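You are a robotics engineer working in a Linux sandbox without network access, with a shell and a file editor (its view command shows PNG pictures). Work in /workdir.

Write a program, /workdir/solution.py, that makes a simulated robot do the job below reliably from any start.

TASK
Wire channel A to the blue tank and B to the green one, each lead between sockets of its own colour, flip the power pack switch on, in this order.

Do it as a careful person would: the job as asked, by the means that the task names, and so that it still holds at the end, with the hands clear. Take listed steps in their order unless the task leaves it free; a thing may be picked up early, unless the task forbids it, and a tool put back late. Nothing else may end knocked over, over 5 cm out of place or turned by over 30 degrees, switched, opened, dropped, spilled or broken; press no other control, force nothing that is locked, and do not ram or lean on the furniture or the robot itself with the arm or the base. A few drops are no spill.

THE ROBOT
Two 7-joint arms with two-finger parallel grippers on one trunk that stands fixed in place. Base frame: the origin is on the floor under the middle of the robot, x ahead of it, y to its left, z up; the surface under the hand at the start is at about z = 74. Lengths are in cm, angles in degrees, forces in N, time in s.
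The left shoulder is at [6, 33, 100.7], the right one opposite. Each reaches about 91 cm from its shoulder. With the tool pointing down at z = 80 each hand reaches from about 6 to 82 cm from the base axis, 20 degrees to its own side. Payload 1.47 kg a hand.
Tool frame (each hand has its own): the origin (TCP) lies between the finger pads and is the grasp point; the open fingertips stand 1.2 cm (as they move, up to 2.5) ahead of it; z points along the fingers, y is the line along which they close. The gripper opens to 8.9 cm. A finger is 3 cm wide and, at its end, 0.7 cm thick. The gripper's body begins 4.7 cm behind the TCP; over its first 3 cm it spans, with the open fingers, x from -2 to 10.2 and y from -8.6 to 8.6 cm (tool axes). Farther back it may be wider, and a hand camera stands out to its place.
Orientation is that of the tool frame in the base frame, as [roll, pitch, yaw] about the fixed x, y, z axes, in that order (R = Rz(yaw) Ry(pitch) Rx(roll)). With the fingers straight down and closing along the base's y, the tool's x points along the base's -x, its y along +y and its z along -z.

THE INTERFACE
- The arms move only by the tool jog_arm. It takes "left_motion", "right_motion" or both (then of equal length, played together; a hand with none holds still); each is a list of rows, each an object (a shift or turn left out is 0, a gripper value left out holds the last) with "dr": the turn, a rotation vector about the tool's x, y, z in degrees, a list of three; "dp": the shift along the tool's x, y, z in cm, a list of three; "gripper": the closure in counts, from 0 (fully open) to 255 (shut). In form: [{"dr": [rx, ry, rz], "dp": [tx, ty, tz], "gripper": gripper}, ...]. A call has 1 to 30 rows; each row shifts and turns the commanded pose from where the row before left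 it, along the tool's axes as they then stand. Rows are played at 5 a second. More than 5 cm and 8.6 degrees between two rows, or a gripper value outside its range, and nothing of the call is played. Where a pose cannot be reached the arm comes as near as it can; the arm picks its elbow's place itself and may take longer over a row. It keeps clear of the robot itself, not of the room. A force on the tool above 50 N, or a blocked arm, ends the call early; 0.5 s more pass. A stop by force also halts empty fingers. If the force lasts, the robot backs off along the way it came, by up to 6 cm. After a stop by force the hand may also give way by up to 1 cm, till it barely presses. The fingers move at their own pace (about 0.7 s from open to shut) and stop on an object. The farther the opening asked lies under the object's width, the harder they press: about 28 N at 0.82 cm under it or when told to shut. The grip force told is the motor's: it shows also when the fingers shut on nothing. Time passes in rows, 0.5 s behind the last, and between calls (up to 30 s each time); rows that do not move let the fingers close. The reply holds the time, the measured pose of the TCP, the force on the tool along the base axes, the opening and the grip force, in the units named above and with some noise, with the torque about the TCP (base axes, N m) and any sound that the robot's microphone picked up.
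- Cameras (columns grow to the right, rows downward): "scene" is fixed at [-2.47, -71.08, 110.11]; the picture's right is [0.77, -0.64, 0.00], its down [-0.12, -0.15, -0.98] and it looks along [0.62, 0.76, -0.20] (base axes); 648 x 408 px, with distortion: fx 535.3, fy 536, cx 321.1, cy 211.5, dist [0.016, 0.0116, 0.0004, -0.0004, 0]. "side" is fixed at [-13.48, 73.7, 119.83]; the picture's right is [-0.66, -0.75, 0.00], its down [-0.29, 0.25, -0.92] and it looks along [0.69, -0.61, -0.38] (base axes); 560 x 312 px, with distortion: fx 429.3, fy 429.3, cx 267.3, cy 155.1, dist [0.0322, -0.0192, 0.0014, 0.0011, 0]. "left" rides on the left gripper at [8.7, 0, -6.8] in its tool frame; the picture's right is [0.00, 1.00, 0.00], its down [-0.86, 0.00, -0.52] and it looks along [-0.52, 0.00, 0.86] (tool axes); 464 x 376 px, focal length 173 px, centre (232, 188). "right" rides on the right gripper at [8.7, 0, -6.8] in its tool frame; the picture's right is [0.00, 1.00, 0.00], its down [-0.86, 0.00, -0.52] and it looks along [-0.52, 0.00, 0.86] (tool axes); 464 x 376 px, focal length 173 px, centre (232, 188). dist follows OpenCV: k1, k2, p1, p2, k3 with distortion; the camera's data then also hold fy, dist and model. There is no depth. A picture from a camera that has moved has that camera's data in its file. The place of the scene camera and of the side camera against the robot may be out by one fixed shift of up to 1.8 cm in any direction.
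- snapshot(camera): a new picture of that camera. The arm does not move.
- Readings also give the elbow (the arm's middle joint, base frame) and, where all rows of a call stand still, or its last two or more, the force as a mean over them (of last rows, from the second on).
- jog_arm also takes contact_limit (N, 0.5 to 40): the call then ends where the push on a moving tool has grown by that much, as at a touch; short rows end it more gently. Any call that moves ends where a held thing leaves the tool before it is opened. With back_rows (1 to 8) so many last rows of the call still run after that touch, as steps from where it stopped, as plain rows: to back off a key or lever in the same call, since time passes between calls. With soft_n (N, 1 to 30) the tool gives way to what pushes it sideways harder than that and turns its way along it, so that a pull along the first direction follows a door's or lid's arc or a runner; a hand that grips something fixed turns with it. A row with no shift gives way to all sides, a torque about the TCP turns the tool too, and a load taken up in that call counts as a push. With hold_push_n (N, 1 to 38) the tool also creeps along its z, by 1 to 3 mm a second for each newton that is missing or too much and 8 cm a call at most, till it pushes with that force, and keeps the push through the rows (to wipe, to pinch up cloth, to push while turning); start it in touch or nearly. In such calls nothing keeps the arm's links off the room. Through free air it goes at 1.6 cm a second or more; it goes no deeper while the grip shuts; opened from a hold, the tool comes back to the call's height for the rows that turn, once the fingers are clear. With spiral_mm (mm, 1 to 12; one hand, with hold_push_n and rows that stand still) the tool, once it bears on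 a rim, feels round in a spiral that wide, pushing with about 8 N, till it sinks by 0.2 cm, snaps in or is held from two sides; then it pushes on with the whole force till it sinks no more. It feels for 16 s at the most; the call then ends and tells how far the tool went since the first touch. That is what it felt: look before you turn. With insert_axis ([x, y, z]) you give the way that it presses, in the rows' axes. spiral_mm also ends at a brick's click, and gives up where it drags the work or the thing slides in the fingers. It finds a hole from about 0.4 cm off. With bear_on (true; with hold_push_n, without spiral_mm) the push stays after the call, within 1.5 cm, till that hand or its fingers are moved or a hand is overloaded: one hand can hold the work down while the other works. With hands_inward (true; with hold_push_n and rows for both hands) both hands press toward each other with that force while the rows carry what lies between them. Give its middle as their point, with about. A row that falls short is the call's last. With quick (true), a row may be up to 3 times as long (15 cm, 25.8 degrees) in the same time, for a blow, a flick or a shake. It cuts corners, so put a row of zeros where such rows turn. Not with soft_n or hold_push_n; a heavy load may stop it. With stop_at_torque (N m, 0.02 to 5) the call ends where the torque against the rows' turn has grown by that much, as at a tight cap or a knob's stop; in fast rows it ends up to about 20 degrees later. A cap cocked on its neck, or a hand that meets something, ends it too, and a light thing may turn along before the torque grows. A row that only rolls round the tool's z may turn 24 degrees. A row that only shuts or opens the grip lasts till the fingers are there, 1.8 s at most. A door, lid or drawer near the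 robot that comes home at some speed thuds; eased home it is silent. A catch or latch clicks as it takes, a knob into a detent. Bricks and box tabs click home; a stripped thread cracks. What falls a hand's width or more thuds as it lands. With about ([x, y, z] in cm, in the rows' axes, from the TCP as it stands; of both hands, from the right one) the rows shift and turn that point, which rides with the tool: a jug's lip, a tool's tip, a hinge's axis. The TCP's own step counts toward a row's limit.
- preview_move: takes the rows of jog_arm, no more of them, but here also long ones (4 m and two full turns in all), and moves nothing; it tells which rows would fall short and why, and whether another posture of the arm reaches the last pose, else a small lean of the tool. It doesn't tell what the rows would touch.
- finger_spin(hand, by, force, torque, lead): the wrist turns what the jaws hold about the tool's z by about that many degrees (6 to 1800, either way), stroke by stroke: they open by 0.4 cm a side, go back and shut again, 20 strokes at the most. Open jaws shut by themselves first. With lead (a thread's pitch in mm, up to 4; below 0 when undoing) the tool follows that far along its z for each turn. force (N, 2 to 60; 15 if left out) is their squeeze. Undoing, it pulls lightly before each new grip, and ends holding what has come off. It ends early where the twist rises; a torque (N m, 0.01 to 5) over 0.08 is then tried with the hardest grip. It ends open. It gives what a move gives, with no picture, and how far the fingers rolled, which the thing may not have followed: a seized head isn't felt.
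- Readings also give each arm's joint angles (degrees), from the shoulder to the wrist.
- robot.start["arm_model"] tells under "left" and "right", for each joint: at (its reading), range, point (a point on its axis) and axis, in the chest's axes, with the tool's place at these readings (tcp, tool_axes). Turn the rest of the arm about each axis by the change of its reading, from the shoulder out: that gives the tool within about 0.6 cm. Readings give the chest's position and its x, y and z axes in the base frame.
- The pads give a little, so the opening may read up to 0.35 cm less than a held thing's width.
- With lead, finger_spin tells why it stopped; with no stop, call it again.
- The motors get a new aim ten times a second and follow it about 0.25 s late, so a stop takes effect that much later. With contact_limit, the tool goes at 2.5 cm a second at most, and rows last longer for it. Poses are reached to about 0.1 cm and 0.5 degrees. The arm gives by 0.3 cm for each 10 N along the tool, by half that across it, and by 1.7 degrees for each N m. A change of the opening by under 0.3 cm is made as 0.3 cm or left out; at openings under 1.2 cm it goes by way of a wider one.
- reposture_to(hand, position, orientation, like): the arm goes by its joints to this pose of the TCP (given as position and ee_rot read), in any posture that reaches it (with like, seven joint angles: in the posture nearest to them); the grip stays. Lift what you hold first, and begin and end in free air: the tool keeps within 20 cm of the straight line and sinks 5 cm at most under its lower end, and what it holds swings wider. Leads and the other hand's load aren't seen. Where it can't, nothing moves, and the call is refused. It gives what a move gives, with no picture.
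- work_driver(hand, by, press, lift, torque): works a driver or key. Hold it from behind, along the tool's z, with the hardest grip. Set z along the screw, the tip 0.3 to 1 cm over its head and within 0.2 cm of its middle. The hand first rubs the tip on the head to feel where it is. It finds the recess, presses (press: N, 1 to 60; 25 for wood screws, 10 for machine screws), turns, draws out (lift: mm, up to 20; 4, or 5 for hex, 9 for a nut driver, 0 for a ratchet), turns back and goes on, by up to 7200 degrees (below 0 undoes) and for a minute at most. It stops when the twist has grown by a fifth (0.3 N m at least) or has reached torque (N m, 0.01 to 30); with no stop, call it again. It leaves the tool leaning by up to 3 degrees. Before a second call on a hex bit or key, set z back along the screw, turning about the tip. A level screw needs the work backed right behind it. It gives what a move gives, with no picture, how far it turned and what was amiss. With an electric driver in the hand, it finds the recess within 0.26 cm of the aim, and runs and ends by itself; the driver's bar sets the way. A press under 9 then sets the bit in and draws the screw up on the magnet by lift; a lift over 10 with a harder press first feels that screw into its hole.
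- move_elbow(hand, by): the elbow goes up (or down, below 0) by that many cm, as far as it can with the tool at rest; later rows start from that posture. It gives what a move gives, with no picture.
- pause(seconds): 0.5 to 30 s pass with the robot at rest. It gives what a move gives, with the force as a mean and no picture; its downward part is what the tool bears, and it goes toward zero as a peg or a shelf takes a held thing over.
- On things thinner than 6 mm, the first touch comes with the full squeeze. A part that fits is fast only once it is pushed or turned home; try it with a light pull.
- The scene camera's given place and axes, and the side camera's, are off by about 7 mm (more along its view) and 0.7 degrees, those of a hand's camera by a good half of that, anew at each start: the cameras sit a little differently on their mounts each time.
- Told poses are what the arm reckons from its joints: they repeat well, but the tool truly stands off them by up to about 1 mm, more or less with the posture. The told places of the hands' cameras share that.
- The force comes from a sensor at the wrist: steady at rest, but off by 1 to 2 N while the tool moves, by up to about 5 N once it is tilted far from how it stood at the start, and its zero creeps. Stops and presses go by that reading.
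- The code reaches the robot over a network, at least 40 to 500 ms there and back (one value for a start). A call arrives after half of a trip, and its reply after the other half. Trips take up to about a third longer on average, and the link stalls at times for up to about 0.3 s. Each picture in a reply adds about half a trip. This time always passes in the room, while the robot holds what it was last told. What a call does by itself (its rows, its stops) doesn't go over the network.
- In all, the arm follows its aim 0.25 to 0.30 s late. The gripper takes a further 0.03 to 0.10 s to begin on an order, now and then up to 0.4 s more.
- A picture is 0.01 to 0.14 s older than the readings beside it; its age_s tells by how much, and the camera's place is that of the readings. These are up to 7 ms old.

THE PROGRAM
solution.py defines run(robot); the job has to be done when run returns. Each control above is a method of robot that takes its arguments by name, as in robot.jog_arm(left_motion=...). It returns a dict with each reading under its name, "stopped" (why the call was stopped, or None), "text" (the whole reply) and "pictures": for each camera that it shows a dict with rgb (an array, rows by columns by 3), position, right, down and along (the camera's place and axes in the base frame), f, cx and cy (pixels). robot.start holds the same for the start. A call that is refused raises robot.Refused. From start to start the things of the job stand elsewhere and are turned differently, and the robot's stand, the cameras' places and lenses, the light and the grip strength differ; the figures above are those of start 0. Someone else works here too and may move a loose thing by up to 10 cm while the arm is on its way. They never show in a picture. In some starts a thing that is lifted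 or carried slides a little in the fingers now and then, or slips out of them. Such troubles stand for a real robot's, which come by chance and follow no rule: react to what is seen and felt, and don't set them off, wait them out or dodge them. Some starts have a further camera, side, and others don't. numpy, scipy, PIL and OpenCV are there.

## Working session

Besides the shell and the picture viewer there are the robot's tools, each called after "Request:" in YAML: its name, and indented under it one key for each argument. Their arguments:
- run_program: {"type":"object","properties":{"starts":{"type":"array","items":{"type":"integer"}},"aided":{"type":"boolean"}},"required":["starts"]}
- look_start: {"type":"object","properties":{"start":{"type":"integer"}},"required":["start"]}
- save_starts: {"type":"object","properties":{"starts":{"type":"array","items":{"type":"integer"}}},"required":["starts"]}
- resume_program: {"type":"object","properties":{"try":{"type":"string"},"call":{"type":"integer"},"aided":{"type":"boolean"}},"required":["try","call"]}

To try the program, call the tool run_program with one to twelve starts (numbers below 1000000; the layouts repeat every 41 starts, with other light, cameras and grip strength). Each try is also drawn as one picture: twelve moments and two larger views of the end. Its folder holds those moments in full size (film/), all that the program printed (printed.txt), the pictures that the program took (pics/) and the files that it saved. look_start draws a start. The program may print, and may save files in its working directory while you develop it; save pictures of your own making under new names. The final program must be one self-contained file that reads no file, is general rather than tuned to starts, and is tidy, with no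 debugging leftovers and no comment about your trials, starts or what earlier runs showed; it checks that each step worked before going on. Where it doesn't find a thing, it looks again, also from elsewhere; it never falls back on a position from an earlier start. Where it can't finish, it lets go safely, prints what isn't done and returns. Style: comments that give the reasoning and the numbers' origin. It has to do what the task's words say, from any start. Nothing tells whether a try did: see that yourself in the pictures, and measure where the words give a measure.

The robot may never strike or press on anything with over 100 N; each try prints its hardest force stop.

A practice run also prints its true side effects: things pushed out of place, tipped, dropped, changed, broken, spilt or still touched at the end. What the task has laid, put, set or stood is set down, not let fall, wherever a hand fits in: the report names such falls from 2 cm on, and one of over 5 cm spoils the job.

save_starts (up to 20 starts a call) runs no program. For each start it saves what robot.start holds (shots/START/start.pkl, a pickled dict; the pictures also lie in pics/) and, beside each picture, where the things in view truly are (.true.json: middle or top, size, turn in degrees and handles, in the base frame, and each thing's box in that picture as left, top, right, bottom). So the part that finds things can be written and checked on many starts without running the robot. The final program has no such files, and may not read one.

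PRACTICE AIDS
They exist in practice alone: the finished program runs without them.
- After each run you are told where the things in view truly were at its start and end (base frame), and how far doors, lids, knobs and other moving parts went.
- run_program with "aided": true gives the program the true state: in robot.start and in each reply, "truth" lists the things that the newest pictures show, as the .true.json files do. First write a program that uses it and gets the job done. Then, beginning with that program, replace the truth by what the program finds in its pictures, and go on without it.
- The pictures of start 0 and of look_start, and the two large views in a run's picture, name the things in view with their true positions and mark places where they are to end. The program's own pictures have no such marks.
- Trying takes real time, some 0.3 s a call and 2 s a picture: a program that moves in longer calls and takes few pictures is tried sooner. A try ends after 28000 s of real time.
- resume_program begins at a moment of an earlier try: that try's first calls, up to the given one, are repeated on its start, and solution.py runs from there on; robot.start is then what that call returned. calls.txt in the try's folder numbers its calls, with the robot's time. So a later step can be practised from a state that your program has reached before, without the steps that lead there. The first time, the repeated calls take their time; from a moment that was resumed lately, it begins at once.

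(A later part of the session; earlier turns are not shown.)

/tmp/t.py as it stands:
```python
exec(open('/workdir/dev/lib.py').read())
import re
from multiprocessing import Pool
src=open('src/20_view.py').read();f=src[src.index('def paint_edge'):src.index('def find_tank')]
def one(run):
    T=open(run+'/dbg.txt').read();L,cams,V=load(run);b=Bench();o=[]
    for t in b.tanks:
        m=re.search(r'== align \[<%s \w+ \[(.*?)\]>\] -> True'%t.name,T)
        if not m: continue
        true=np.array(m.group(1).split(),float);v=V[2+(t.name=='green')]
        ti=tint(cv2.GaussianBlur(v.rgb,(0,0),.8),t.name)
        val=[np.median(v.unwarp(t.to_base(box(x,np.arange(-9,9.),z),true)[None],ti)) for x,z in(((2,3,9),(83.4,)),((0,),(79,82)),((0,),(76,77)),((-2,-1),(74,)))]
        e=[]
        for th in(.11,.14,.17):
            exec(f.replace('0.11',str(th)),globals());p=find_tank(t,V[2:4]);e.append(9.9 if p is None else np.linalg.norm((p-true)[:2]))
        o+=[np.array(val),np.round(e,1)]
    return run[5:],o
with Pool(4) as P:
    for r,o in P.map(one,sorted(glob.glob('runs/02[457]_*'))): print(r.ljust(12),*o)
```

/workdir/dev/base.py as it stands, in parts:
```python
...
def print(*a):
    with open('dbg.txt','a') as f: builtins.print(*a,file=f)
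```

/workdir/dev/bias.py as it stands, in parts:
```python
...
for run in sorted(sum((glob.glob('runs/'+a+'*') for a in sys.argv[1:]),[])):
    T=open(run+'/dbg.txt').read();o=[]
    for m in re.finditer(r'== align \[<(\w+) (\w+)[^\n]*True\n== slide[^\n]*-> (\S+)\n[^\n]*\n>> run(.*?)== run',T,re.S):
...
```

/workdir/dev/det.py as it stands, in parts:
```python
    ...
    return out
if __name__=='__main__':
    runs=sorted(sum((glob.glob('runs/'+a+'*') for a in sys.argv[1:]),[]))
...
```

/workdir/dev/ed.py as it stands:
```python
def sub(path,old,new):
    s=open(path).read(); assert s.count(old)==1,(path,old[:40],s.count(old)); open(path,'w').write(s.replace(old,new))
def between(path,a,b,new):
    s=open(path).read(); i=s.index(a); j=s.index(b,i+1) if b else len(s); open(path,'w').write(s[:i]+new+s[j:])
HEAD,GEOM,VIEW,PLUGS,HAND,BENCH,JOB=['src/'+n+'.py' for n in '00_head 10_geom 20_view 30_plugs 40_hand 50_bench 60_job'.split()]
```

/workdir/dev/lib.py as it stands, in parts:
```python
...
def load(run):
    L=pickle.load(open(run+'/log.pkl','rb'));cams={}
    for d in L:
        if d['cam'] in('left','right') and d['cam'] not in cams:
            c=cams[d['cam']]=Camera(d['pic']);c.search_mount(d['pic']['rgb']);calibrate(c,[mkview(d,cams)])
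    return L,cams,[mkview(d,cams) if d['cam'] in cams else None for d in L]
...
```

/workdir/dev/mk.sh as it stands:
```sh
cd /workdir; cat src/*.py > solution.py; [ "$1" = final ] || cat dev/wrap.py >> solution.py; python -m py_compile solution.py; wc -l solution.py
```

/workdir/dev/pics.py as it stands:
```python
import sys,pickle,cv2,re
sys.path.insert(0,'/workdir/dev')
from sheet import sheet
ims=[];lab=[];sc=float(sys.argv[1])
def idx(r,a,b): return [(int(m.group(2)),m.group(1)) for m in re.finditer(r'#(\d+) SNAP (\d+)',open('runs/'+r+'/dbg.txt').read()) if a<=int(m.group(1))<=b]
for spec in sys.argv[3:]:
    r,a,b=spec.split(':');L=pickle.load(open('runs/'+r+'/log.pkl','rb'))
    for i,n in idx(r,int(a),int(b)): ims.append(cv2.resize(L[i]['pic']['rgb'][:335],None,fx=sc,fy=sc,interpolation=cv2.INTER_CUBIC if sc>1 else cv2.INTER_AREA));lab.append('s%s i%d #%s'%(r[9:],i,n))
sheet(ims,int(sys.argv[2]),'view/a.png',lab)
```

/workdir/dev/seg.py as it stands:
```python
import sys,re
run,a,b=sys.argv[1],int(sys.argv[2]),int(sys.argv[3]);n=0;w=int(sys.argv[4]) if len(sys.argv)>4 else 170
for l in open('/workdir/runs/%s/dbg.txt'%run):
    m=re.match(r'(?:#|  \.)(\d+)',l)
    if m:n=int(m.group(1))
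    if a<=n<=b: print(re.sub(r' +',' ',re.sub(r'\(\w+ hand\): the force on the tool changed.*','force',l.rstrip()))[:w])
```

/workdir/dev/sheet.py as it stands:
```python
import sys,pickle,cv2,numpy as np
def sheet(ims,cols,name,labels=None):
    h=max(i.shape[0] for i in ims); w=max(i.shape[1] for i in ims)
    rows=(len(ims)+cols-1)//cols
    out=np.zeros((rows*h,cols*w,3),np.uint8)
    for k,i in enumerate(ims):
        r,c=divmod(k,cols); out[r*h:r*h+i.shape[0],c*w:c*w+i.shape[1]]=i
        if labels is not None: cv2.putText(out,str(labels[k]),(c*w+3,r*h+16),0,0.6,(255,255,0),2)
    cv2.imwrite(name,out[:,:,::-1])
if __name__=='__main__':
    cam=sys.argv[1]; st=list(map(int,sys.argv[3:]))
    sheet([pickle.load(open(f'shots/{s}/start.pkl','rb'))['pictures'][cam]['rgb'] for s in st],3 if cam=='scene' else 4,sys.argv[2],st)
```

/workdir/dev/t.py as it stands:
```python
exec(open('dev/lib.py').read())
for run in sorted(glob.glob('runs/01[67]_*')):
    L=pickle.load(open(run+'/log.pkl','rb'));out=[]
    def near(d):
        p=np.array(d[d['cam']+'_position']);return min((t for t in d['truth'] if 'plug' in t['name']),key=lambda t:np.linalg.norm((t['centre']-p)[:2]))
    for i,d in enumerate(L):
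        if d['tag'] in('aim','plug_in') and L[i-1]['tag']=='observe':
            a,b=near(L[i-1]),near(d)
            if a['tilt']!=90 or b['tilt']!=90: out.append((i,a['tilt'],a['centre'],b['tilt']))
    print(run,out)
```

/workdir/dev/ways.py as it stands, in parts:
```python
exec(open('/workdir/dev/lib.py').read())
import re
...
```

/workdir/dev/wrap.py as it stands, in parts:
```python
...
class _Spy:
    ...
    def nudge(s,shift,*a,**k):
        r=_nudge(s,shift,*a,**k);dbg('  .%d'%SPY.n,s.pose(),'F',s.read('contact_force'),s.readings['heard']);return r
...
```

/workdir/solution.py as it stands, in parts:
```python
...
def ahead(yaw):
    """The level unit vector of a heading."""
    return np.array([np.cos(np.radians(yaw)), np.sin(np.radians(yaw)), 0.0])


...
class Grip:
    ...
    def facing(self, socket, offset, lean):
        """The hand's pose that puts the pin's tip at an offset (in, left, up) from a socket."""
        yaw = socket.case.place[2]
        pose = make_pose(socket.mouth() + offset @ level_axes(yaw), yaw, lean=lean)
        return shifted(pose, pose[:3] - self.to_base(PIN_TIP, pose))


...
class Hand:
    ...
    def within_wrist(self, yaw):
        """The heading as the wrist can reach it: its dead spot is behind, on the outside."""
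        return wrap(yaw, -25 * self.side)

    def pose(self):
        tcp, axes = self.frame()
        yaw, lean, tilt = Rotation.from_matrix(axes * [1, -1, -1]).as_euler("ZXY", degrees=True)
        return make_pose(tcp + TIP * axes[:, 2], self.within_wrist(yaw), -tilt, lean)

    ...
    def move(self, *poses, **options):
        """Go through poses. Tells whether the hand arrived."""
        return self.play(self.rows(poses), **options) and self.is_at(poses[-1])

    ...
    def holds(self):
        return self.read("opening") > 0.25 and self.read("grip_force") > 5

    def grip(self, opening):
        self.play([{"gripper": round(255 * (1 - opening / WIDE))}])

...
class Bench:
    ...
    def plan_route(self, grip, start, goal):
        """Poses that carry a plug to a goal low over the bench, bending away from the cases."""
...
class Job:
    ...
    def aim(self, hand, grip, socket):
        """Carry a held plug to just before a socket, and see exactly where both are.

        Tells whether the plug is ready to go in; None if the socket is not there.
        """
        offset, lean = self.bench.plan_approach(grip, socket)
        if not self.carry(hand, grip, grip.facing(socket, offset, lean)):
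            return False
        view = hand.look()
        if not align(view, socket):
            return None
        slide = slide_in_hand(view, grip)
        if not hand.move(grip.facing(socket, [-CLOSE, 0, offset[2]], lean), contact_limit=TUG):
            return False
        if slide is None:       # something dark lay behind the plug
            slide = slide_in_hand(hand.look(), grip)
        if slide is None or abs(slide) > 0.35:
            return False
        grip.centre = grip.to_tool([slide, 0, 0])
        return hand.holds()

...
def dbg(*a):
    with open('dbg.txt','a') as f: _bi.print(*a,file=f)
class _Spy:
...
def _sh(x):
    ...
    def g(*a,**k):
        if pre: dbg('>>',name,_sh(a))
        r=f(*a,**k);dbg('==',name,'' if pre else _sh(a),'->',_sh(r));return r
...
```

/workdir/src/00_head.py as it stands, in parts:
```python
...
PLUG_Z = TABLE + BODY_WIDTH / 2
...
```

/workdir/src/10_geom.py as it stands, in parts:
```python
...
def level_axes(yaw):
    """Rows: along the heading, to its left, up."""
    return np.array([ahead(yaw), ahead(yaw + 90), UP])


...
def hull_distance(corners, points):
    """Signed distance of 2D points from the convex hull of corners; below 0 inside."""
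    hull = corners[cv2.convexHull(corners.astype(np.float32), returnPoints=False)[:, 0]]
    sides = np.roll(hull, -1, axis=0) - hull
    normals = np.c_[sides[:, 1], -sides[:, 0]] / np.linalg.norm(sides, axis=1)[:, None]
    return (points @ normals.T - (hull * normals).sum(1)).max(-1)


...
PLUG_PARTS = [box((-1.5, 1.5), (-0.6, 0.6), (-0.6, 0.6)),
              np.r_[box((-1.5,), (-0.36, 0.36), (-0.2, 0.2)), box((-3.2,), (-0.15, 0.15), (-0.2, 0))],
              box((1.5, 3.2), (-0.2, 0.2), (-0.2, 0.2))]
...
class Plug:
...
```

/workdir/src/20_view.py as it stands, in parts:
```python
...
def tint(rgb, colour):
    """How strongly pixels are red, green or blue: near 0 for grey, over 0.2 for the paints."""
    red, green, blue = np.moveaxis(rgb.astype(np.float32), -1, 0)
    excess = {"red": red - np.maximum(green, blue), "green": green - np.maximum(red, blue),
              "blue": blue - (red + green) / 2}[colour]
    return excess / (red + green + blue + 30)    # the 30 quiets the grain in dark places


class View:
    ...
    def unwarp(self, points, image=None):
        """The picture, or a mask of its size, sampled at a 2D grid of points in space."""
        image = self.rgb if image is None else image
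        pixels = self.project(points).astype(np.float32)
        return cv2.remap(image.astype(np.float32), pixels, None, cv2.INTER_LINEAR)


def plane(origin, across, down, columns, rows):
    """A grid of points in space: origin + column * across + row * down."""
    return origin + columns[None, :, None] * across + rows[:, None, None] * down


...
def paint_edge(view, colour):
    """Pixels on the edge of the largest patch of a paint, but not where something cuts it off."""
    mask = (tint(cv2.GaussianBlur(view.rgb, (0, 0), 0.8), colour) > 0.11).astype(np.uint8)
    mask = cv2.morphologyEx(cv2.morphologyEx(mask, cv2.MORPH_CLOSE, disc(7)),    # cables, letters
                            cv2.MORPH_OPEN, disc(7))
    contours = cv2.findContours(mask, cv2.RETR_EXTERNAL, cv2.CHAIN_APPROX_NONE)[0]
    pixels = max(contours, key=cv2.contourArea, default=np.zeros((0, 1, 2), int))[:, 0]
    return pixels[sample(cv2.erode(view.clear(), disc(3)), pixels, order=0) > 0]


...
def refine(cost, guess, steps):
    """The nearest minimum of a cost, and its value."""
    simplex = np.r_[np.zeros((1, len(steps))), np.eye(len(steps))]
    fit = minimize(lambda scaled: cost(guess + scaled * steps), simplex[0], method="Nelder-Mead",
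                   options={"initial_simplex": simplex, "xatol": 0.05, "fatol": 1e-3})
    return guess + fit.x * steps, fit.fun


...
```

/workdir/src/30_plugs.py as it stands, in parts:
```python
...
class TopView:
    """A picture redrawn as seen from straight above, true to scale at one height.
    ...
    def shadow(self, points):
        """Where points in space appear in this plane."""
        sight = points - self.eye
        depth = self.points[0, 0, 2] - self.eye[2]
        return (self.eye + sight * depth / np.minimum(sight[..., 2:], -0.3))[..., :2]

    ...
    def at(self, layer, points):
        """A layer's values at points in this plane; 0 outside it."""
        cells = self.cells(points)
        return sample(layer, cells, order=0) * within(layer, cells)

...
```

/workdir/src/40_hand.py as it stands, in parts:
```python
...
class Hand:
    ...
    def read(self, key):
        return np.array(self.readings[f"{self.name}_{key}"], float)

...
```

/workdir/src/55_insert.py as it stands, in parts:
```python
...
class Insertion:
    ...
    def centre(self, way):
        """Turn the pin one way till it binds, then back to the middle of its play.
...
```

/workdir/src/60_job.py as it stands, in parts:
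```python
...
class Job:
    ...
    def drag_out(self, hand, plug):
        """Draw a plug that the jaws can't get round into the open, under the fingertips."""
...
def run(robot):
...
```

```bash
cd /workdir && sed -i 's/in(.11,.14,.17)/in(.05,.06,.07,.08,.095)/; s/o+=\[np.array(val),/o+=[/' /tmp/t.py && python /tmp/t.py
```

```text
024_start0   [0.2 0.1 0.  0.  0. ] [0.2 0.3 0.3 0.4 0.4]
024_start1   [0.  0.1 0.1 0.1 0.2] [0.2 0.1 0.1 0.2 0.2]
024_start3   [0.3 0.3 0.3 0.4 0.4] [0.1 0.2 0.2 0.3 0.3]
024_start5   [0.2 0.1 0.1 0.1 0.2] [1.1 1.1 1.2 1.2 1.3]
024_start7   [0.2 0.2 0.3 0.3 0.3] [0.2 0.3 0.3 0.3 0.4]
024_start8   [0.1 0.1 0.2 0.3 0.3] [0.4 0.5 0.7 0.8 1. ]
025_start11  [0.4 0.4 0.4 0.4 0.4] [0.2 0.3 0.4 0.4 0.5]
025_start12  [0.3 0.3 0.4 0.4 0.5] [0.3 0.5 0.6 0.8 1. ]
025_start14  [0.2 0.2 0.3 0.4 0.5] [0.1 0.2 0.2 0.3 0.4]
025_start15  [0.4 0.4 0.4 0.4 0.5] [0.3 0.1 0.1 0.  0.1]
025_start16  [0.2 0.3 0.3 0.3 0.4]
025_start18  [0.2 0.3 0.4 0.4 0.5] [0.1 0.2 0.3 0.4 0.5]
025_start19  [0.2 0.2 0.2 0.2 0.3] [0.  0.1 0.1 0.2 0.3]
025_start9   [0.2 0.2 0.2 0.3 0.3]
027_start16  [0.1 0.2 0.2 0.3 0.3] [0.2 0.3 0.4 0.5 0.6]
027_start19  [0.2 0.2 0.2 0.2 0.3] [0.1 0.1 0.2 0.3 0.3]
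027_start43  [0.3 0.4 0.4 0.5 0.6] [0.1 0.1 0.1 0.2 0.3]
027_start45  [0.3 0.4 0.2 0.2 0.2] [0.1 0.2 0.2 0.3 0.4]
027_start47  [0.2 0.3 0.3 0.3 0.4] [0.5 0.6 0.7 0.8 1. ]
027_start51  [0.4 0.4 0.4 0.5 0.6] [0.4 0.4 0.5 0.7 0.8]
027_start54  [0.2 0.2 0.3 0.3 0.4] [0.2 0.2 0.3 0.3 0.4]
027_start58  [0.4 0.4 0.4 0.5 0.5] [0.1 0.2 0.3 0.3 0.4]
027_start9   [0.2 0.2 0.2 0.3 0.3] [0.2 0.3 0.3 0.4 0.5]
```

```bash
cd /workdir && cat > /tmp/e.py <<'EOF'
exec(open('dev/ed.py').read())
sub(VIEW,'''    mask = (tint(cv2.GaussianBlur(view.rgb, (0, 0), 0.8), colour) > 0.11).astype(np.uint8)
''','''    paint = tint(cv2.GaussianBlur(view.rgb, (0, 0), 0.8), colour)
    mask = np.uint8(paint > np.median(paint) + 0.06)    # the median is the camera's colour cast
''')
sub(VIEW,'near 0 for grey, over 0.2 for the paints','near 0 for grey, about 0.2 for the paints')
EOF
python /tmp/e.py && sed -i 's/in(.05,.06,.07,.08,.095)/in(.045,.06,.075)/; s/replace(.0.11./replace("0.06"/' /tmp/t.py && python /tmp/t.py | tr -d '[]' | awk '{for(i=2;i<=NF;i++){s[i]+=$i;n[i]++;if($i>m[i])m[i]=$i}}END{for(i=2;i<8;i++)print s[i]/n[i],m[i]}'; sh dev/mk.sh
```

```text
0.230435 0.4
0.226087 0.4
0.230435 0.4
0.247619 1.1
0.32381 1.1
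0.414286 1.2
1524 solution.py
```

```bash
cd /workdir && cat > /tmp/e.py <<'EOF'
exec(open('dev/ed.py').read())
sub(JOB,'''        Tells whether the plug is ready to go in; None if the socket is not there.
''','''        Tells whether the plug is ready to go in; None if the case may have been moved.
''')
sub(JOB,'''grip.facing(socket, offset, lean)):
            return False
''','''grip.facing(socket, offset, lean)):
            return None if hand.holds() else False
''')
EOF
python /tmp/e.py && sh dev/mk.sh && cat > dev/faults.py <<'EOF'

_survey=Job.survey
def survey(s):
    _survey(s);b=s.bench
    if abs(b.pack.place[1]+5.6)<1: Job.carry=_carry;return
    rng=np.random.default_rng(int(b.pack.place[0]*10))
    b.tanks[0].place+=[9,0,0];b.tanks[1].place+=np.r_[9*ahead(rng.uniform(0,360))[:2],10]
    for c in s.leads.values():
        for lead in c:
            d=rng.uniform(6,10)*ahead(rng.uniform(0,360));dbg('FAULT lead',_sh(lead),d)
            for p in lead:p.centre=p.centre+d
Job.survey=survey
_carry=Job.carry;_nc=[0]
def carry(s,hand,grip,goal):
    _nc[0]+=1
    if _nc[0] in(5,10,15):
        r=s.bench.plan_route(grip,hand.pose(),goal);a=r[0].copy();g=goal.copy();g[3]=hand.within_wrist(g[3])
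        hand.move(a,a+(g-a)*{5:.5,10:1,15:.8}[_nc[0]],contact_limit=5);hand.grip(3);hand.grip(0);dbg('FAULT drop');return False
    return _carry(s,hand,grip,goal)
Job.carry=carry
EOF
cat dev/faults.py >> solution.py
```

```text
1524 solution.py
```

Request:
run_program:
  starts: [51,86,96,83]
  aided: true

```text
start 51: the program ran to its end; ended at 445 s after 317 calls; force stops 0; side effects: none; picture: runs/028_start51/film.png
truly, at the start (base frame, cm): red lead middle [36.9, 26.0, 74.2]; red plug middle [37.2, 10.1, 74.6], turned 102.0 degrees; red plug middle [42.2, 11.0, 74.6], turned 103.0 degrees; black lead middle [48.0, 13.1, 74.2]; black plug middle [43.4, -2.1, 74.6], turned 86.0 degrees; black plug middle [48.3, -2.8, 74.6], turned 80.0 degrees; black lead middle [31.5, -25.5, 73.4]; black plug middle [36.0, -10.3, 74.6], turned -48.0 degrees; black plug middle [40.5, -12.5, 74.6], turned -20.0 degrees; red lead middle [44.8, -30.2, 74.2]; red plug middle [48.5, -14.8, 74.6], turned 73.0 degrees; red plug middle [53.1, -16.7, 74.6], turned 67.0 degrees; power pack switch middle [62.8, -5.4, 83.4], turned to -12.0 degrees (shut -12.0, open 12.0)
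truly, at the end (base frame, cm): red lead middle [45.2, 5.1, 76.1]; red plug middle [58.8, 14.5, 78.8], turned -134.0 degrees; red plug middle [58.9, -3.0, 78.8], turned 160.0 degrees; black lead middle [50.6, 17.7, 76.3]; black plug middle [56.6, 26.2, 78.8], turned 112.0 degrees; black plug middle [58.3, 1.2, 78.8], turned -127.0 degrees; black lead middle [51.2, -21.3, 76.2]; black plug middle [66.9, -23.2, 78.8], turned -13.0 degrees; black plug middle [59.7, -8.7, 78.8], turned 37.0 degrees; red lead middle [50.6, -25.8, 76.2]; red plug middle [66.0, -35.2, 78.8], turned -39.0 degrees; red plug middle [60.3, -12.9, 78.8], turned 14.0 degrees; power pack switch middle [62.9, -5.3, 83.4], turned to 12.0 degrees (shut -12.0, open 12.0); blue blotting tank middle [64.9, 21.7, 79.3], turned -79.0 degrees
truly, parts that move: power pack switch turns from -12 (shut) to 12 (open) degrees: -12 at the start, -12 to 12 on the way, 12 at the end
Done: finding the things
Done: wiring channel A to the blue tank
Done: wiring channel B to the green tank
Done: switching the power pack on

start 86: the program ran to its end; ended at 745 s after 350 calls; force stops 0; side effects: none; picture: runs/028_start86/film.png
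truly, at the start (base frame, cm): red lead middle [39.6, 40.2, 74.2]; red plug middle [33.0, 25.8, 74.6], turned 76.0 degrees; red plug middle [37.8, 24.4, 74.6], turned 78.0 degrees; black lead middle [48.7, 25.1, 74.2]; black plug middle [40.1, 11.8, 74.6], turned 70.0 degrees; black plug middle [44.7, 9.8, 74.6], turned 64.0 degrees; black lead middle [37.1, -13.6, 74.3]; black plug middle [31.8, 1.4, 74.6], turned 83.0 degrees; black plug middle [36.7, 2.3, 74.6], turned 133.0 degrees; red lead middle [42.1, -24.5, 74.3]; red plug middle [42.5, -8.7, 74.6], turned -102.0 degrees; red plug middle [47.3, -9.5, 74.6], turned 72.0 degrees; power pack switch middle [59.1, 5.1, 83.4], turned to -12.0 degrees (shut -12.0, open 12.0); blue blotting tank middle [64.1, 31.5, 79.3], turned -90.0 degrees; power pack middle [65.6, 6.8, 78.6], turned -75.0 degrees
truly, at the end (base frame, cm): red lead middle [43.3, 16.7, 76.5]; red plug middle [55.0, 7.0, 78.8], turned 44.0 degrees; red plug middle [56.9, 25.5, 78.8], turned 145.0 degrees; black lead middle [50.7, 28.1, 75.9]; black plug middle [56.9, 37.5, 78.8], turned 95.0 degrees; black plug middle [54.0, 11.1, 78.8], turned -150.0 degrees; black lead middle [39.5, -16.0, 74.4]; black plug middle [32.6, -2.6, 74.6], turned 177.0 degrees; black plug middle [37.1, 0.4, 74.6], turned 124.0 degrees; red lead middle [43.7, -25.6, 74.4]; red plug middle [60.4, -28.2, 74.6], turned -147.0 degrees; red plug middle [47.3, -9.5, 74.6], turned 104.0 degrees; power pack switch middle [59.1, 5.1, 83.4], turned to -12.0 degrees (shut -12.0, open 12.0); blue blotting tank middle [64.2, 31.5, 79.3], turned -90.0 degrees
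truly, parts that move: power pack switch turns from -12 (shut) to 12 (open) degrees: -12 at the start, -12 to -12 on the way, -12 at the end
Done: finding the things
Done: wiring channel A to the blue tank
Stopped: the red plug would not go home at green. Not done: wiring channel B to the green tank, switching the power pack on

start 96: the program ran to its end; ended at 786 s after 424 calls; force stops 0; side effects: none; picture: runs/028_start96/film.png
truly, at the start (base frame, cm): red lead middle [46.5, 20.0, 74.2]; red plug middle [43.3, 4.4, 74.6], turned 89.0 degrees; red plug middle [48.3, 4.2, 74.6], turned 91.0 degrees; black lead middle [55.6, 25.5, 74.2]; black plug middle [52.5, 9.9, 74.6], turned 91.0 degrees; black plug middle [57.5, 9.7, 74.6], turned 87.0 degrees; black lead middle [47.2, -21.3, 74.2]; black plug middle [38.7, -7.9, 74.6], turned 120.0 degrees; black plug middle [43.3, -5.9, 74.6], turned 107.0 degrees; red lead middle [60.0, -25.0, 74.2]; red plug middle [51.1, -11.9, 74.6], turned 120.0 degrees; red plug middle [55.6, -9.8, 74.6], turned 113.0 degrees; power pack switch middle [67.2, 5.4, 83.4], turned to -12.0 degrees (shut -12.0, open 12.0)
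truly, at the end (base frame, cm): red lead middle [47.5, 15.4, 76.2]; red plug middle [57.0, 25.3, 78.8], turned 105.0 degrees; red plug middle [64.0, 8.6, 78.8], turned 99.0 degrees; black lead middle [57.4, 31.7, 75.4]; black plug middle [59.4, 37.1, 78.8], turned 88.0 degrees; black plug middle [64.4, 12.8, 78.8], turned -108.0 degrees; black lead middle [33.5, -13.5, 73.9]; black plug middle [48.0, -18.5, 74.6], turned -20.0 degrees; black plug middle [48.2, -7.2, 74.6], turned 17.0 degrees; red lead middle [60.0, -25.0, 74.2]; red plug middle [51.1, -11.9, 74.6], turned 91.0 degrees; red plug middle [55.6, -9.8, 74.6], turned 113.0 degrees; power pack switch middle [67.2, 5.4, 83.4], turned to -12.0 degrees (shut -12.0, open 12.0); blue blotting tank middle [65.3, 29.8, 79.3], turned -101.0 degrees; green blotting tank middle [67.2, -21.7, 79.3], turned -97.0 degrees
truly, parts that move: power pack switch turns from -12 (shut) to 12 (open) degrees: -12 at the start, -12 to -12 on the way, -12 at the end
Done: finding the things
Done: wiring channel A to the blue tank
Stopped: the black plug would not go home at green. Not done: wiring channel B to the green tank, switching the power pack on

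start 83: the program ran to its end; ended at 1142 s after 498 calls; force stops 0; side effects: none; picture: runs/028_start83/film.png
truly, at the start (base frame, cm): red lead middle [47.1, 15.5, 74.2]; red plug middle [40.3, 1.2, 74.6], turned 74.0 degrees; red plug middle [45.1, -0.3, 74.6], turned 88.0 degrees; black lead middle [54.4, 27.0, 74.3]; black plug middle [45.3, 14.0, 74.6], turned -114.0 degrees; black plug middle [49.9, 11.8, 74.6], turned 62.0 degrees; black lead middle [30.4, -35.3, 74.2]; black plug middle [32.4, -19.5, 74.6], turned 54.0 degrees; black plug middle [37.2, -20.9, 74.6], turned 68.0 degrees; red lead middle [44.9, -32.2, 74.2]; red plug middle [46.7, -16.4, 74.6], turned 79.0 degrees; red plug middle [51.6, -17.8, 74.6], turned 74.0 degrees; power pack switch middle [58.5, -0.2, 83.4], turned to -12.0 degrees (shut -12.0, open 12.0)
truly, at the end (base frame, cm): red lead middle [49.9, 17.5, 78.1]; red plug middle [61.5, 18.8, 78.8], turned 100.0 degrees; red plug middle [54.7, 2.3, 78.8], turned -63.0 degrees; black lead middle [45.3, 20.0, 75.8]; black plug middle [60.3, 30.8, 78.8], turned 107.0 degrees; black plug middle [54.2, 6.5, 78.8], turned 170.0 degrees; black lead middle [52.2, -2.4, 76.0]; black plug middle [63.7, -19.0, 78.8], turned 8.0 degrees; black plug middle [55.3, -3.4, 78.8], turned 114.0 degrees; red lead middle [43.8, -18.7, 76.0]; red plug middle [57.4, -29.3, 78.8], turned 6.0 degrees; red plug middle [55.8, -7.6, 78.8], turned -2.0 degrees; power pack switch middle [58.6, -0.1, 83.4], turned to 12.0 degrees (shut -12.0, open 12.0); green blotting tank middle [66.7, -27.9, 79.3], turned -121.0 degrees; blue blotting tank middle [68.1, 25.6, 79.3], turned -84.0 degrees
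truly, parts that move: power pack switch turns from -12 (shut) to 12 (open) degrees: -12 at the start, -12 to 12 on the way, 12 at the end
Done: finding the things
Done: wiring channel A to the blue tank
Done: wiring channel B to the green tank
Done: switching the power pack on
```

```bash
cd /workdir && cat > dev/s.sh <<'EOF'
python dev/sum.py "$@" | sed -E 's/\[p[^]]* ok\]/OK/g; s/<#[0-9]+ drag_out.nudge.nudge stopped in row [0-9] [^>]*>//g; s/stopped in row/stop/g' | grep -vE '^ #[0-9]+  [A-Z]+ [A-Z]+: T s[-0-9.]+ OK( $|.*click)' | grep -v "Done: switching" | cut -c1-520
EOF
sh dev/s.sh 028
```

```text
028_start51 t 445/728 
028_start83 t 1142/1672 
 #11  t(l0,t-0,z74.5) set_down#23 BLUE RED: T <#43 carry/carry stop 21 (lef> set_down#43 <#46 set_down stop 2 (left> find_case_again#47 drag_out#54  take- T s0.18 OK 
 #94  BLUE BLACK: T set_down#109 drag_out#114  take- t(l0,t-0,z74.1) set_down#133 T s-0.18 OK 
 #175  T set_down#186 A RED: T s0.14 OK 
 #268  GREEN RED: T align- set_down#280 find_case_again#287 drag_out#294  <#301 drag_out/nudge/nudge stop 16 (rig> take- T s0.54 set_down#317 T s0.08 OK 
 #392  t(l-0,t0,z74.1) set_down#403 <#408 make_way/set_down stop 2 (righ> B RED: T s0.08 OK 
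028_start86 t 745/867 
 #11  BLUE BLACK: T <#23 carry/carry stop 18 (lef> set_down#23 find_case_again#29 T s-0.22 OK 
 #65  BLUE RED: T set_down#80 take- take- take- take- take- take- drag_out#132  take- T s0.14 OK 
 #252  GREEN RED: T <#264 aim/carry stop 12 (rig> set_down#266 take- take- take- take- take- take- take- take- take- take- take-
   Stopped: the red plug would not go home at green. Not done: wiring channel B to the green tank, switching the power pack on
028_start96 t 786/1138 
 #11  BLUE BLACK: T <#23 carry/carry stop 8 (left> set_down#23 find_case_again#27 T s0.14 OK 
 #100  A BLACK: T set_down#115 T s-0.20 miss miss miss miss miss miss miss OK 
 #231  GREEN BLACK: t(l0,t-0,z74.2) set_down#241 T set_down#262 T align- set_down#277 find_case_again#284 T set_down#303 T s-0.34 miss miss miss <#337 find_hole/nudge/nudge stop 1 (righ> set_down#337 take- take- take- take- take- T s-0.48 set_down#392 T s-0.44 set_down#414
   Stopped: the black plug would not go home at green. Not done: wiring channel B to the green tank, switching the power pack on
```

```bash
cd /workdir && python dev/seg.py 028_start86 83 98 130 | grep -E "observe \[|plan_grip|>> take"; echo; python dev/seg.py 028_start86 264 280 190 | grep -E "observe \[|plan_grip|>> take|stopped|#26[4-7]"; echo;  python dev/seg.py 028_start96 118 131 130 | grep -E "take ->|take/grip.*op 1|true in|slide"; python dev/seg.py 028_start96 250 414 130 | grep -E "take -> <|take/grip.*op 1|true in|slide" | uniq -w 9; python dev/pics.py 0.75 4 028_start86:84:91 028_start86:270:278 028_start96:118:126 028_start96:300:312 028_start96:385:408 
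```

```text
== observe [] -> [<red [38.9 26.43] 58>]
== plan_grip [<red [38.9 26.43] 58> 1] -> <grip [38.77 26.21 74.38 58.34 0. 10. ] 3.0 True None>
== observe [] -> [<red [39.47 32.16] 88> <red [39.71 26.46] 118>]
== plan_grip [<red [39.47 32.16] 88> 2] -> <grip [39.46 31.91 74.38 88.34 0. 10. ] 3.0 True None>
>> take [<red [39.47 32.16] 88>]
== observe [] -> [<red [38.09 24.78] -108>]
== observe [] -> [<red [38.18 24.69] -108>]
== observe [] -> [<black [45.25 10.88] -106> <black [32.11 0.97] 100> <red [40.71 25.09] -76> <red [38.2 24.87] -105>]
== plan_grip [<red [40.71 25.09] -76> 1] -> <grip [ 41.47 21.99 74.12 -76.16 0. 0. ] 3.0 False None>

#264 t570/719 jog r plug_in/aim/carry/move [59.31, -28.66, 81.63] [-179.9, -9.8, 19.7] F [-1.4, 0.3, -0.1] op 1.2 [ 33 22 -30 121 25 32 -34] stopped in row 12 force
#265 t572/722 jog r plug_in/aim/carry/grip [59.33, -28.62, 81.66] [179.8, -10.2, 19.8] F [0.3, 0.3, -0.6] op 2.99 [ 33 22 -30 122 25 31 -34]
#266 t574/723 jog r plug_in/aim/carry/grip [59.31, -28.64, 81.65] [179.7, -10.2, 19.8] F [0.2, 0.3, -0.5] op 0.0 [ 33 22 -30 122 25 31 -34]
#267 t578/729 jog r set_down/release/grip [59.31, -28.64, 81.66] [179.8, -10.2, 19.8] F [0.4, 0.3, -0.5] op 2.99 [ 33 22 -30 122 25 31 -34]
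>> take [<red [ 59.97 -28.41] 20>]
== observe [] -> [<black [32.67 -3.18] 105> <red [47.11 -9.97] 81> <red [ 59.86 -28.13] -7>]
== plan_grip [<red [ 59.86 -28.13] -7> 1] -> <grip [ 59.62 -28.1 74.38 -7.11 0. 10. ] 3.0 True None>
== observe [] -> []
>> take [<red [ 59.86 -28.13] -7>]
== observe [] -> [<red [ 47.11 -10. ] 82> <red [ 59.84 -28.13] -7>]
== plan_grip [<red [ 59.84 -28.13] -7> 1] -> <grip [ 59.59 -28.1 74.38 -7.28 0. 10. ] 3.0 True None>

#128 t246/339 jog l fill/take/grip [57.83, 9.47, 76.88] [179.6, -10.0, -71.7] F [-0.2, 0.1, -0.2] op 1.2 [ 161 -43 -135 109 -35 37
== take -> <grip [ 57.95 9.05 74.42 -71.77 -0.39 10. ] 3.0 True [0.23 0. 2.36]>
 true in hand [0.32 0.02 2.14] 78
== slide_in_hand [<grip [ 57.95 9.05 74.42 -71.77 -0.39 10. ] 3.0 True [0.23 0. 2.36]>] -> -0.20
#258 t424/623 jog r fill/take/grip [38.41, -15.9, 76.84] [-180.0, -9.8, 113.1] F [0.4, -0.3, 0.3] op 1.2 [ 55 6 -29 150 28 28 -112
== take -> <grip [ 38.24 -15.51 74.38 113.1 0. 9.8 ] 3.0 True [0.28 0. 2.32]>
#275 t457/663 jog r fill/take/grip [41.05, -11.99, 76.81] [179.8, -10.0, 65.6] F [0.4, -0.2, 0.3] op 1.2 [ 60 10 -26 147 33 18 -63
== take -> <grip [ 41.24 -11.6 74.35 65.57 -0.2 10. ] 3.0 True [0.33 0. 2.3 ]>
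 true in hand [ 0.46 -0.06 2.33] 90
#299 t521/757 jog r fill/take/grip [36.66, -3.63, 76.84] [-179.9, -10.0, 19.8] F [0.6, -0.4, 0.3] op 1.2 [ 59 11 -14 146 -6 14 32]
== take -> <grip [37.07 -3.48 74.38 19.82 0.1 10. ] 3.0 True [ 0.23 -0. 2.31]>
#316 t558/806 jog r fill/take/grip [46.67, -11.56, 76.83] [-179.8, -9.8, -3.4] F [0.8, -0.5, 0.2] op 1.2 [ 50 17 -20 138 1 18 34]
== take -> <grip [ 47.1 -11.58 74.37 -3.37 0.2 9.8 ] 3.0 True [ 0.16 -0. 2.29]>
 true in hand [ 0.34 -0.02 1.75] 94
== slide_in_hand [<grip [ 47.1 -11.58 74.37 -3.37 0.2 9.8 ] 3.0 True [ 0.16 -0. 2.29]>] -> -0.34
 true in hand [ 0.34 -0.05 1.71] 94
#388 t682/968 jog r fill/take/grip [48.4, -19.58, 76.85] [-179.6, -9.8, -16.5] F [0.8, -0.9, 0.2] op 1.2 [ 40 14 -21 142 -2 17 39]
== take -> <grip [ 48.81 -19.68 74.39 -16.43 0.39 9.8 ] 3.0 True [0.28 0. 2.33]>
 true in hand [-0.07 -0.08 2.26] 90
== slide_in_hand [<grip [ 48.81 -19.68 74.39 -16.43 0.39 9.8 ] 3.0 True [0.28 0. 2.33]>] -> -0.48
 true in hand [-0.15 -0.02 2.21] 90
#410 t739/1060 jog r fill/take/grip [50.37, 0.48, 76.89] [179.9, -10.0, 3.5] F [0.4, -0.9, 0.3] op 1.2 [ 52 29 -13 117 1 27 36]
== take -> <grip [50.8 0.5 74.43 3.48 -0.1 10. ] 3.0 True [0.24 0. 2.37]>
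 true in hand [-0.03 -0.03 2.3 ] 90
== slide_in_hand [<grip [50.8 0.5 74.43 3.48 -0.1 10. ] 3.0 True [0.24 0. 2.37]>] -> -0.44
```

View /workdir/view/a.png

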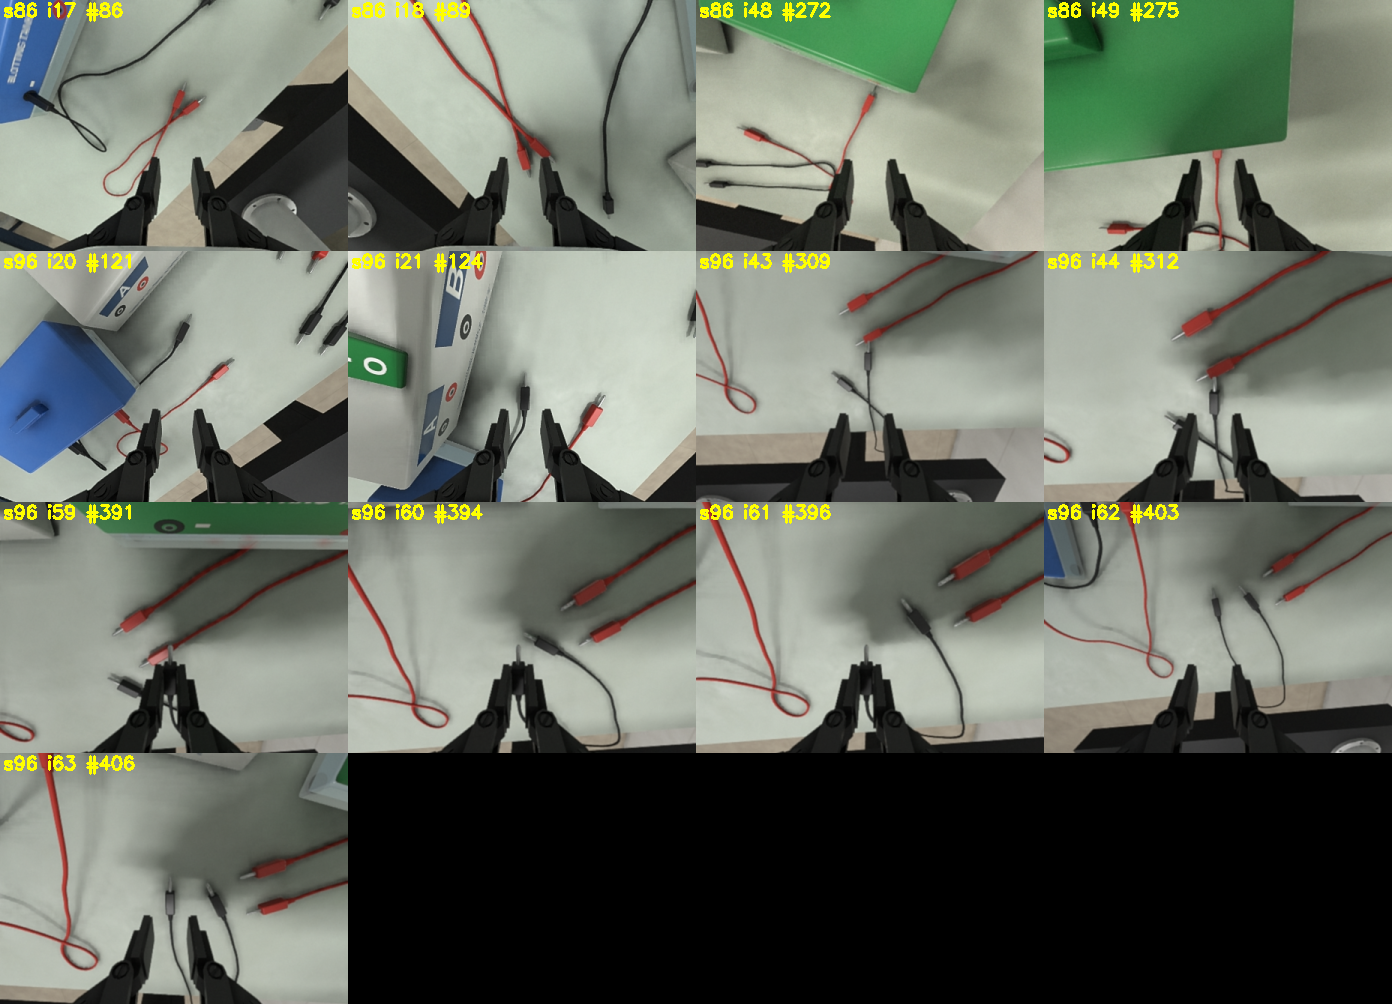

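```bash
cd /workdir && cat > dev/along.py <<'EOF'
exec(open('/workdir/dev/lib.py').read())
import re
from multiprocessing import Pool
def collect(run):
    T=open(run+'/dbg.txt').read();L,cams,V=load(run);o=[]
    for m in re.finditer(r'SNAP (\d+) \w+ \S*take/observe\n[^\n]*\n== plan_grip \[<(\w+) \[(.*?)\] (\S+)> 2\][^\n]*True None>\n(?:(?!>> |SNAP \d+ \w+ \S*observe)[\s\S])*?== slide[^\n]*-> (-?\d\S+)',T):
        v=V[int(m.group(1))];c=np.r_[np.array(m.group(3).split(),float),PLUG_Z]
        o.append((run[5:].replace('_start','s')+'i'+m.group(1),v,Plug(m.group(2),c,float(m.group(4))),float(m.group(5))))
    return o
if __name__=='__main__':
    with Pool(4) as P: D=sum(P.map(collect,sorted(glob.glob('runs/02[4578]_*'))),[])
    pickle.dump(D,open('/tmp/along.pkl','wb'));print(len(D))
    for c in('black','red'): s=np.array([d[3] for d in D if d[2].colour==c]);print(c,s.mean(),s.std(),np.percentile(s,[0,5,50,95,100]))
    ims=[];lab=[];D.sort(key=lambda d:d[3])
    for n,v,p,s in D[:9]+D[-3:]:
        top=TopView(v,p.centre,7,[]);P=plane(p.centre,ahead(p.yaw-90),-ahead(p.yaw),np.arange(-2,2,.04),np.arange(-4,4,.04))
        a=np.ascontiguousarray(np.hstack([v.unwarp(P),np.repeat(255-255*top.at(top.paint[p.colour],P)[...,None],3,2)]).astype(np.uint8))
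        for x in(0,100): cv2.rectangle(a,(x+35,62),(x+65,138),(0,200,0),1)
        ims.append(a);lab.append('%s %.2f'%(n,s))
    sheet(ims,6,'view/a.png',lab)
EOF
python dev/along.py
```

```text
201
black -0.031067961165048546 0.13883644510025514 [-0.48 -0.28  0.    0.14  0.44]
red 0.10653061224489796 0.0591625578095127 [0.02 0.04 0.1  0.18 0.54]
```

View /workdir/view/a.png

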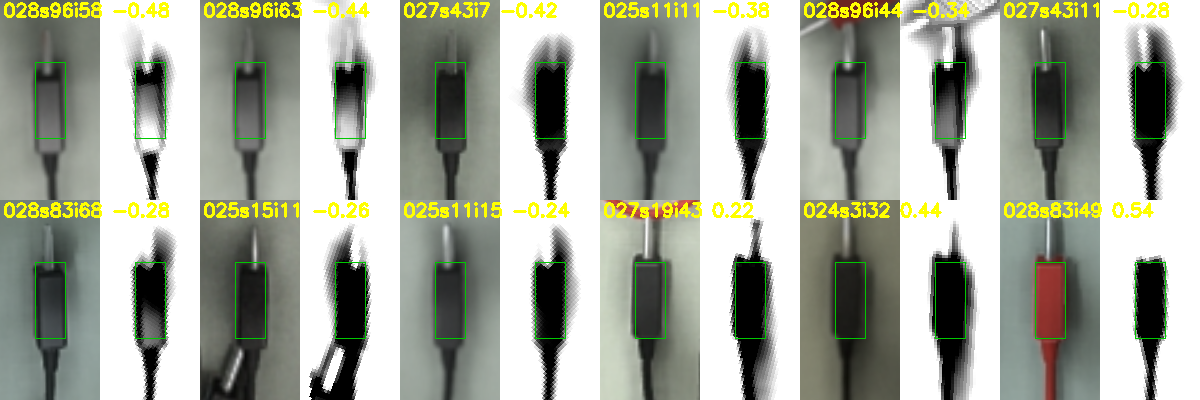

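```bash
cd /workdir && cat dev/det.py; nproc; cat > /tmp/t.py <<'EOF'
exec(open('/workdir/dev/lib.py').read())
from multiprocessing import Pool
D=pickle.load(open('/tmp/along.pkl','rb'))
def one(d):
    n,v,p,s=d;top=TopView(v,p.centre,6,[]);g=np.log(cv2.GaussianBlur(v.unwarp(top.points),(0,0),.7)[...,1]+20)
    win=np.linalg.norm(top.points-p.centre,axis=-1)<4.2;pts=top.points[win][:,:2];sh=top.shown[win];o=[]
    for sg in(.1,.15,.22):
        def f(pl):
            c=[pl[0],pl[1],PLUG_Z];away=np.min([hull_distance(top.shadow(c+q@level_axes(pl[2])),pts) for q in PLUG_PARTS[:2]],0)
            w=np.exp(-(away/sg)**2/2)*sh
            return -np.cov(away,g[win],aweights=w)[0,1]/sg
        a=min(np.arange(-.8,.81,.1),key=lambda a:f(np.r_[(p.centre+a*ahead(p.yaw))[:2],p.yaw]))
        pl,c=refine(f,np.r_[(p.centre+a*ahead(p.yaw))[:2],p.yaw],[.1,.1,3]);dd=np.r_[pl[:2]-p.centre[:2],0]@level_axes(p.yaw).T
        o.append([s-a,s-dd[0],dd[1],pl[2]-p.yaw])
    return o
with Pool(4) as P:R=np.array(P.map(one,D))
for c in('black','red'):
    k=np.array([d[2].colour==c and d[3]<.4 for d in D])
    for i in range(3):print(c,i,R[k,i].mean(0),R[k,i].std(0),R[k,i].min(0),R[k,i].max(0))
EOF
python /tmp/t.py
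```

```text
exec(open('/workdir/dev/lib.py').read())
from multiprocessing import Pool
cv2.setNumThreads(1)
def one(run):
    L,cams,V=load(run);b=Bench();out=[]
    b.edge=float([l.split()[-1] for l in open(run+'/dbg.txt') if l.startswith('== find_edge') and 'None' not in l][0])
    for i,(d,v) in enumerate(zip(L,V)):
        tr=d.get('truth') or []
        for c in b.cases:
            try: p=trueplace(c.name,tr)
            except KeyError: p=None
            if p is not None: c.place=p
        if d['tag']!='observe' or any(c.place is None for c in b.cases): continue
        P=[t for t in tr if 'plug' in t['name']]
        for c in b.cases:
            for s in c.sockets:
                if any(np.linalg.norm(t['centre']-s.seated().centre)<1.5 for t in P): s.plug=1
        top=b.top_view(v)
        for col in('red','black'):
            T=[np.array(c) for c in {tuple(t['centre']) for t in P if t['name'].startswith(col)}];F=top.plugs(col)
            for t in T:
                if t[2]<76 and all(top.shows(Plug(col,t+.7*ahead(y),y)) for y in range(0,360,45)):
                    f=[p for p in F if np.linalg.norm((p.centre-t)[:2])<1.3]
                    out.append(('hit' if f else 'miss',run[5:],i,col,round(f[0].score,2) if f else 0,round(np.linalg.norm(t-v.eye()))))
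            for p in F:
                if all(np.linalg.norm((p.centre-t)[:2])>1.3 for t in T): out.append(('false',run[5:],i,col,round(p.score,2),round(np.linalg.norm(p.centre-v.eye()))))
    return out
if __name__=='__main__':
    runs=sorted(sum((glob.glob('runs/'+a+'*') for a in sys.argv[1:]),[]))
    R=sum(Pool(4).map(one,runs),[])
    H=[r[4] for r in R if r[0]=='hit'];print(len(H),np.percentile(H,[1,5,25,50]))
    for k in('miss','false'):
        X=[r for r in R if r[0]==k];print(k,len(X),' '.join('%s:%d%s/%.2f/%d'%(r[1].replace('_start','s'),r[2],r[3][0],r[4],r[5]) for r in X[:70]))
2
black 0 [-0.03 -0.04 -0.01 -0.25] [0.1  0.1  0.06 0.77] [-0.28 -0.27 -0.11 -2.22] [0.2  0.17 0.13 1.83]
black 1 [ 0.01  0.   -0.01 -0.22] [0.08 0.08 0.05 0.77] [-0.18 -0.21 -0.09 -2.35] [0.2  0.18 0.11 1.66]
black 2 [ 0.02  0.02 -0.   -0.19] [0.07 0.06 0.03 0.75] [-0.14 -0.12 -0.06 -2.83] [0.22 0.21 0.06 1.43]
red 0 [-0.01 -0.01 -0.01 -0.14] [0.09 0.08 0.05 0.86] [-0.32 -0.28 -0.13 -2.43] [0.2  0.17 0.09 1.86]
red 1 [ 0.01  0.02 -0.01 -0.17] [0.07 0.07 0.07 1.05] [-0.22 -0.23 -0.15 -3.09] [0.2  0.18 0.11 1.82]
red 2 [ 0.02  0.03 -0.02 -0.21] [0.07 0.07 0.1  1.39] [-0.22 -0.18 -0.18 -3.38] [0.2  0.21 0.14 2.26]
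```

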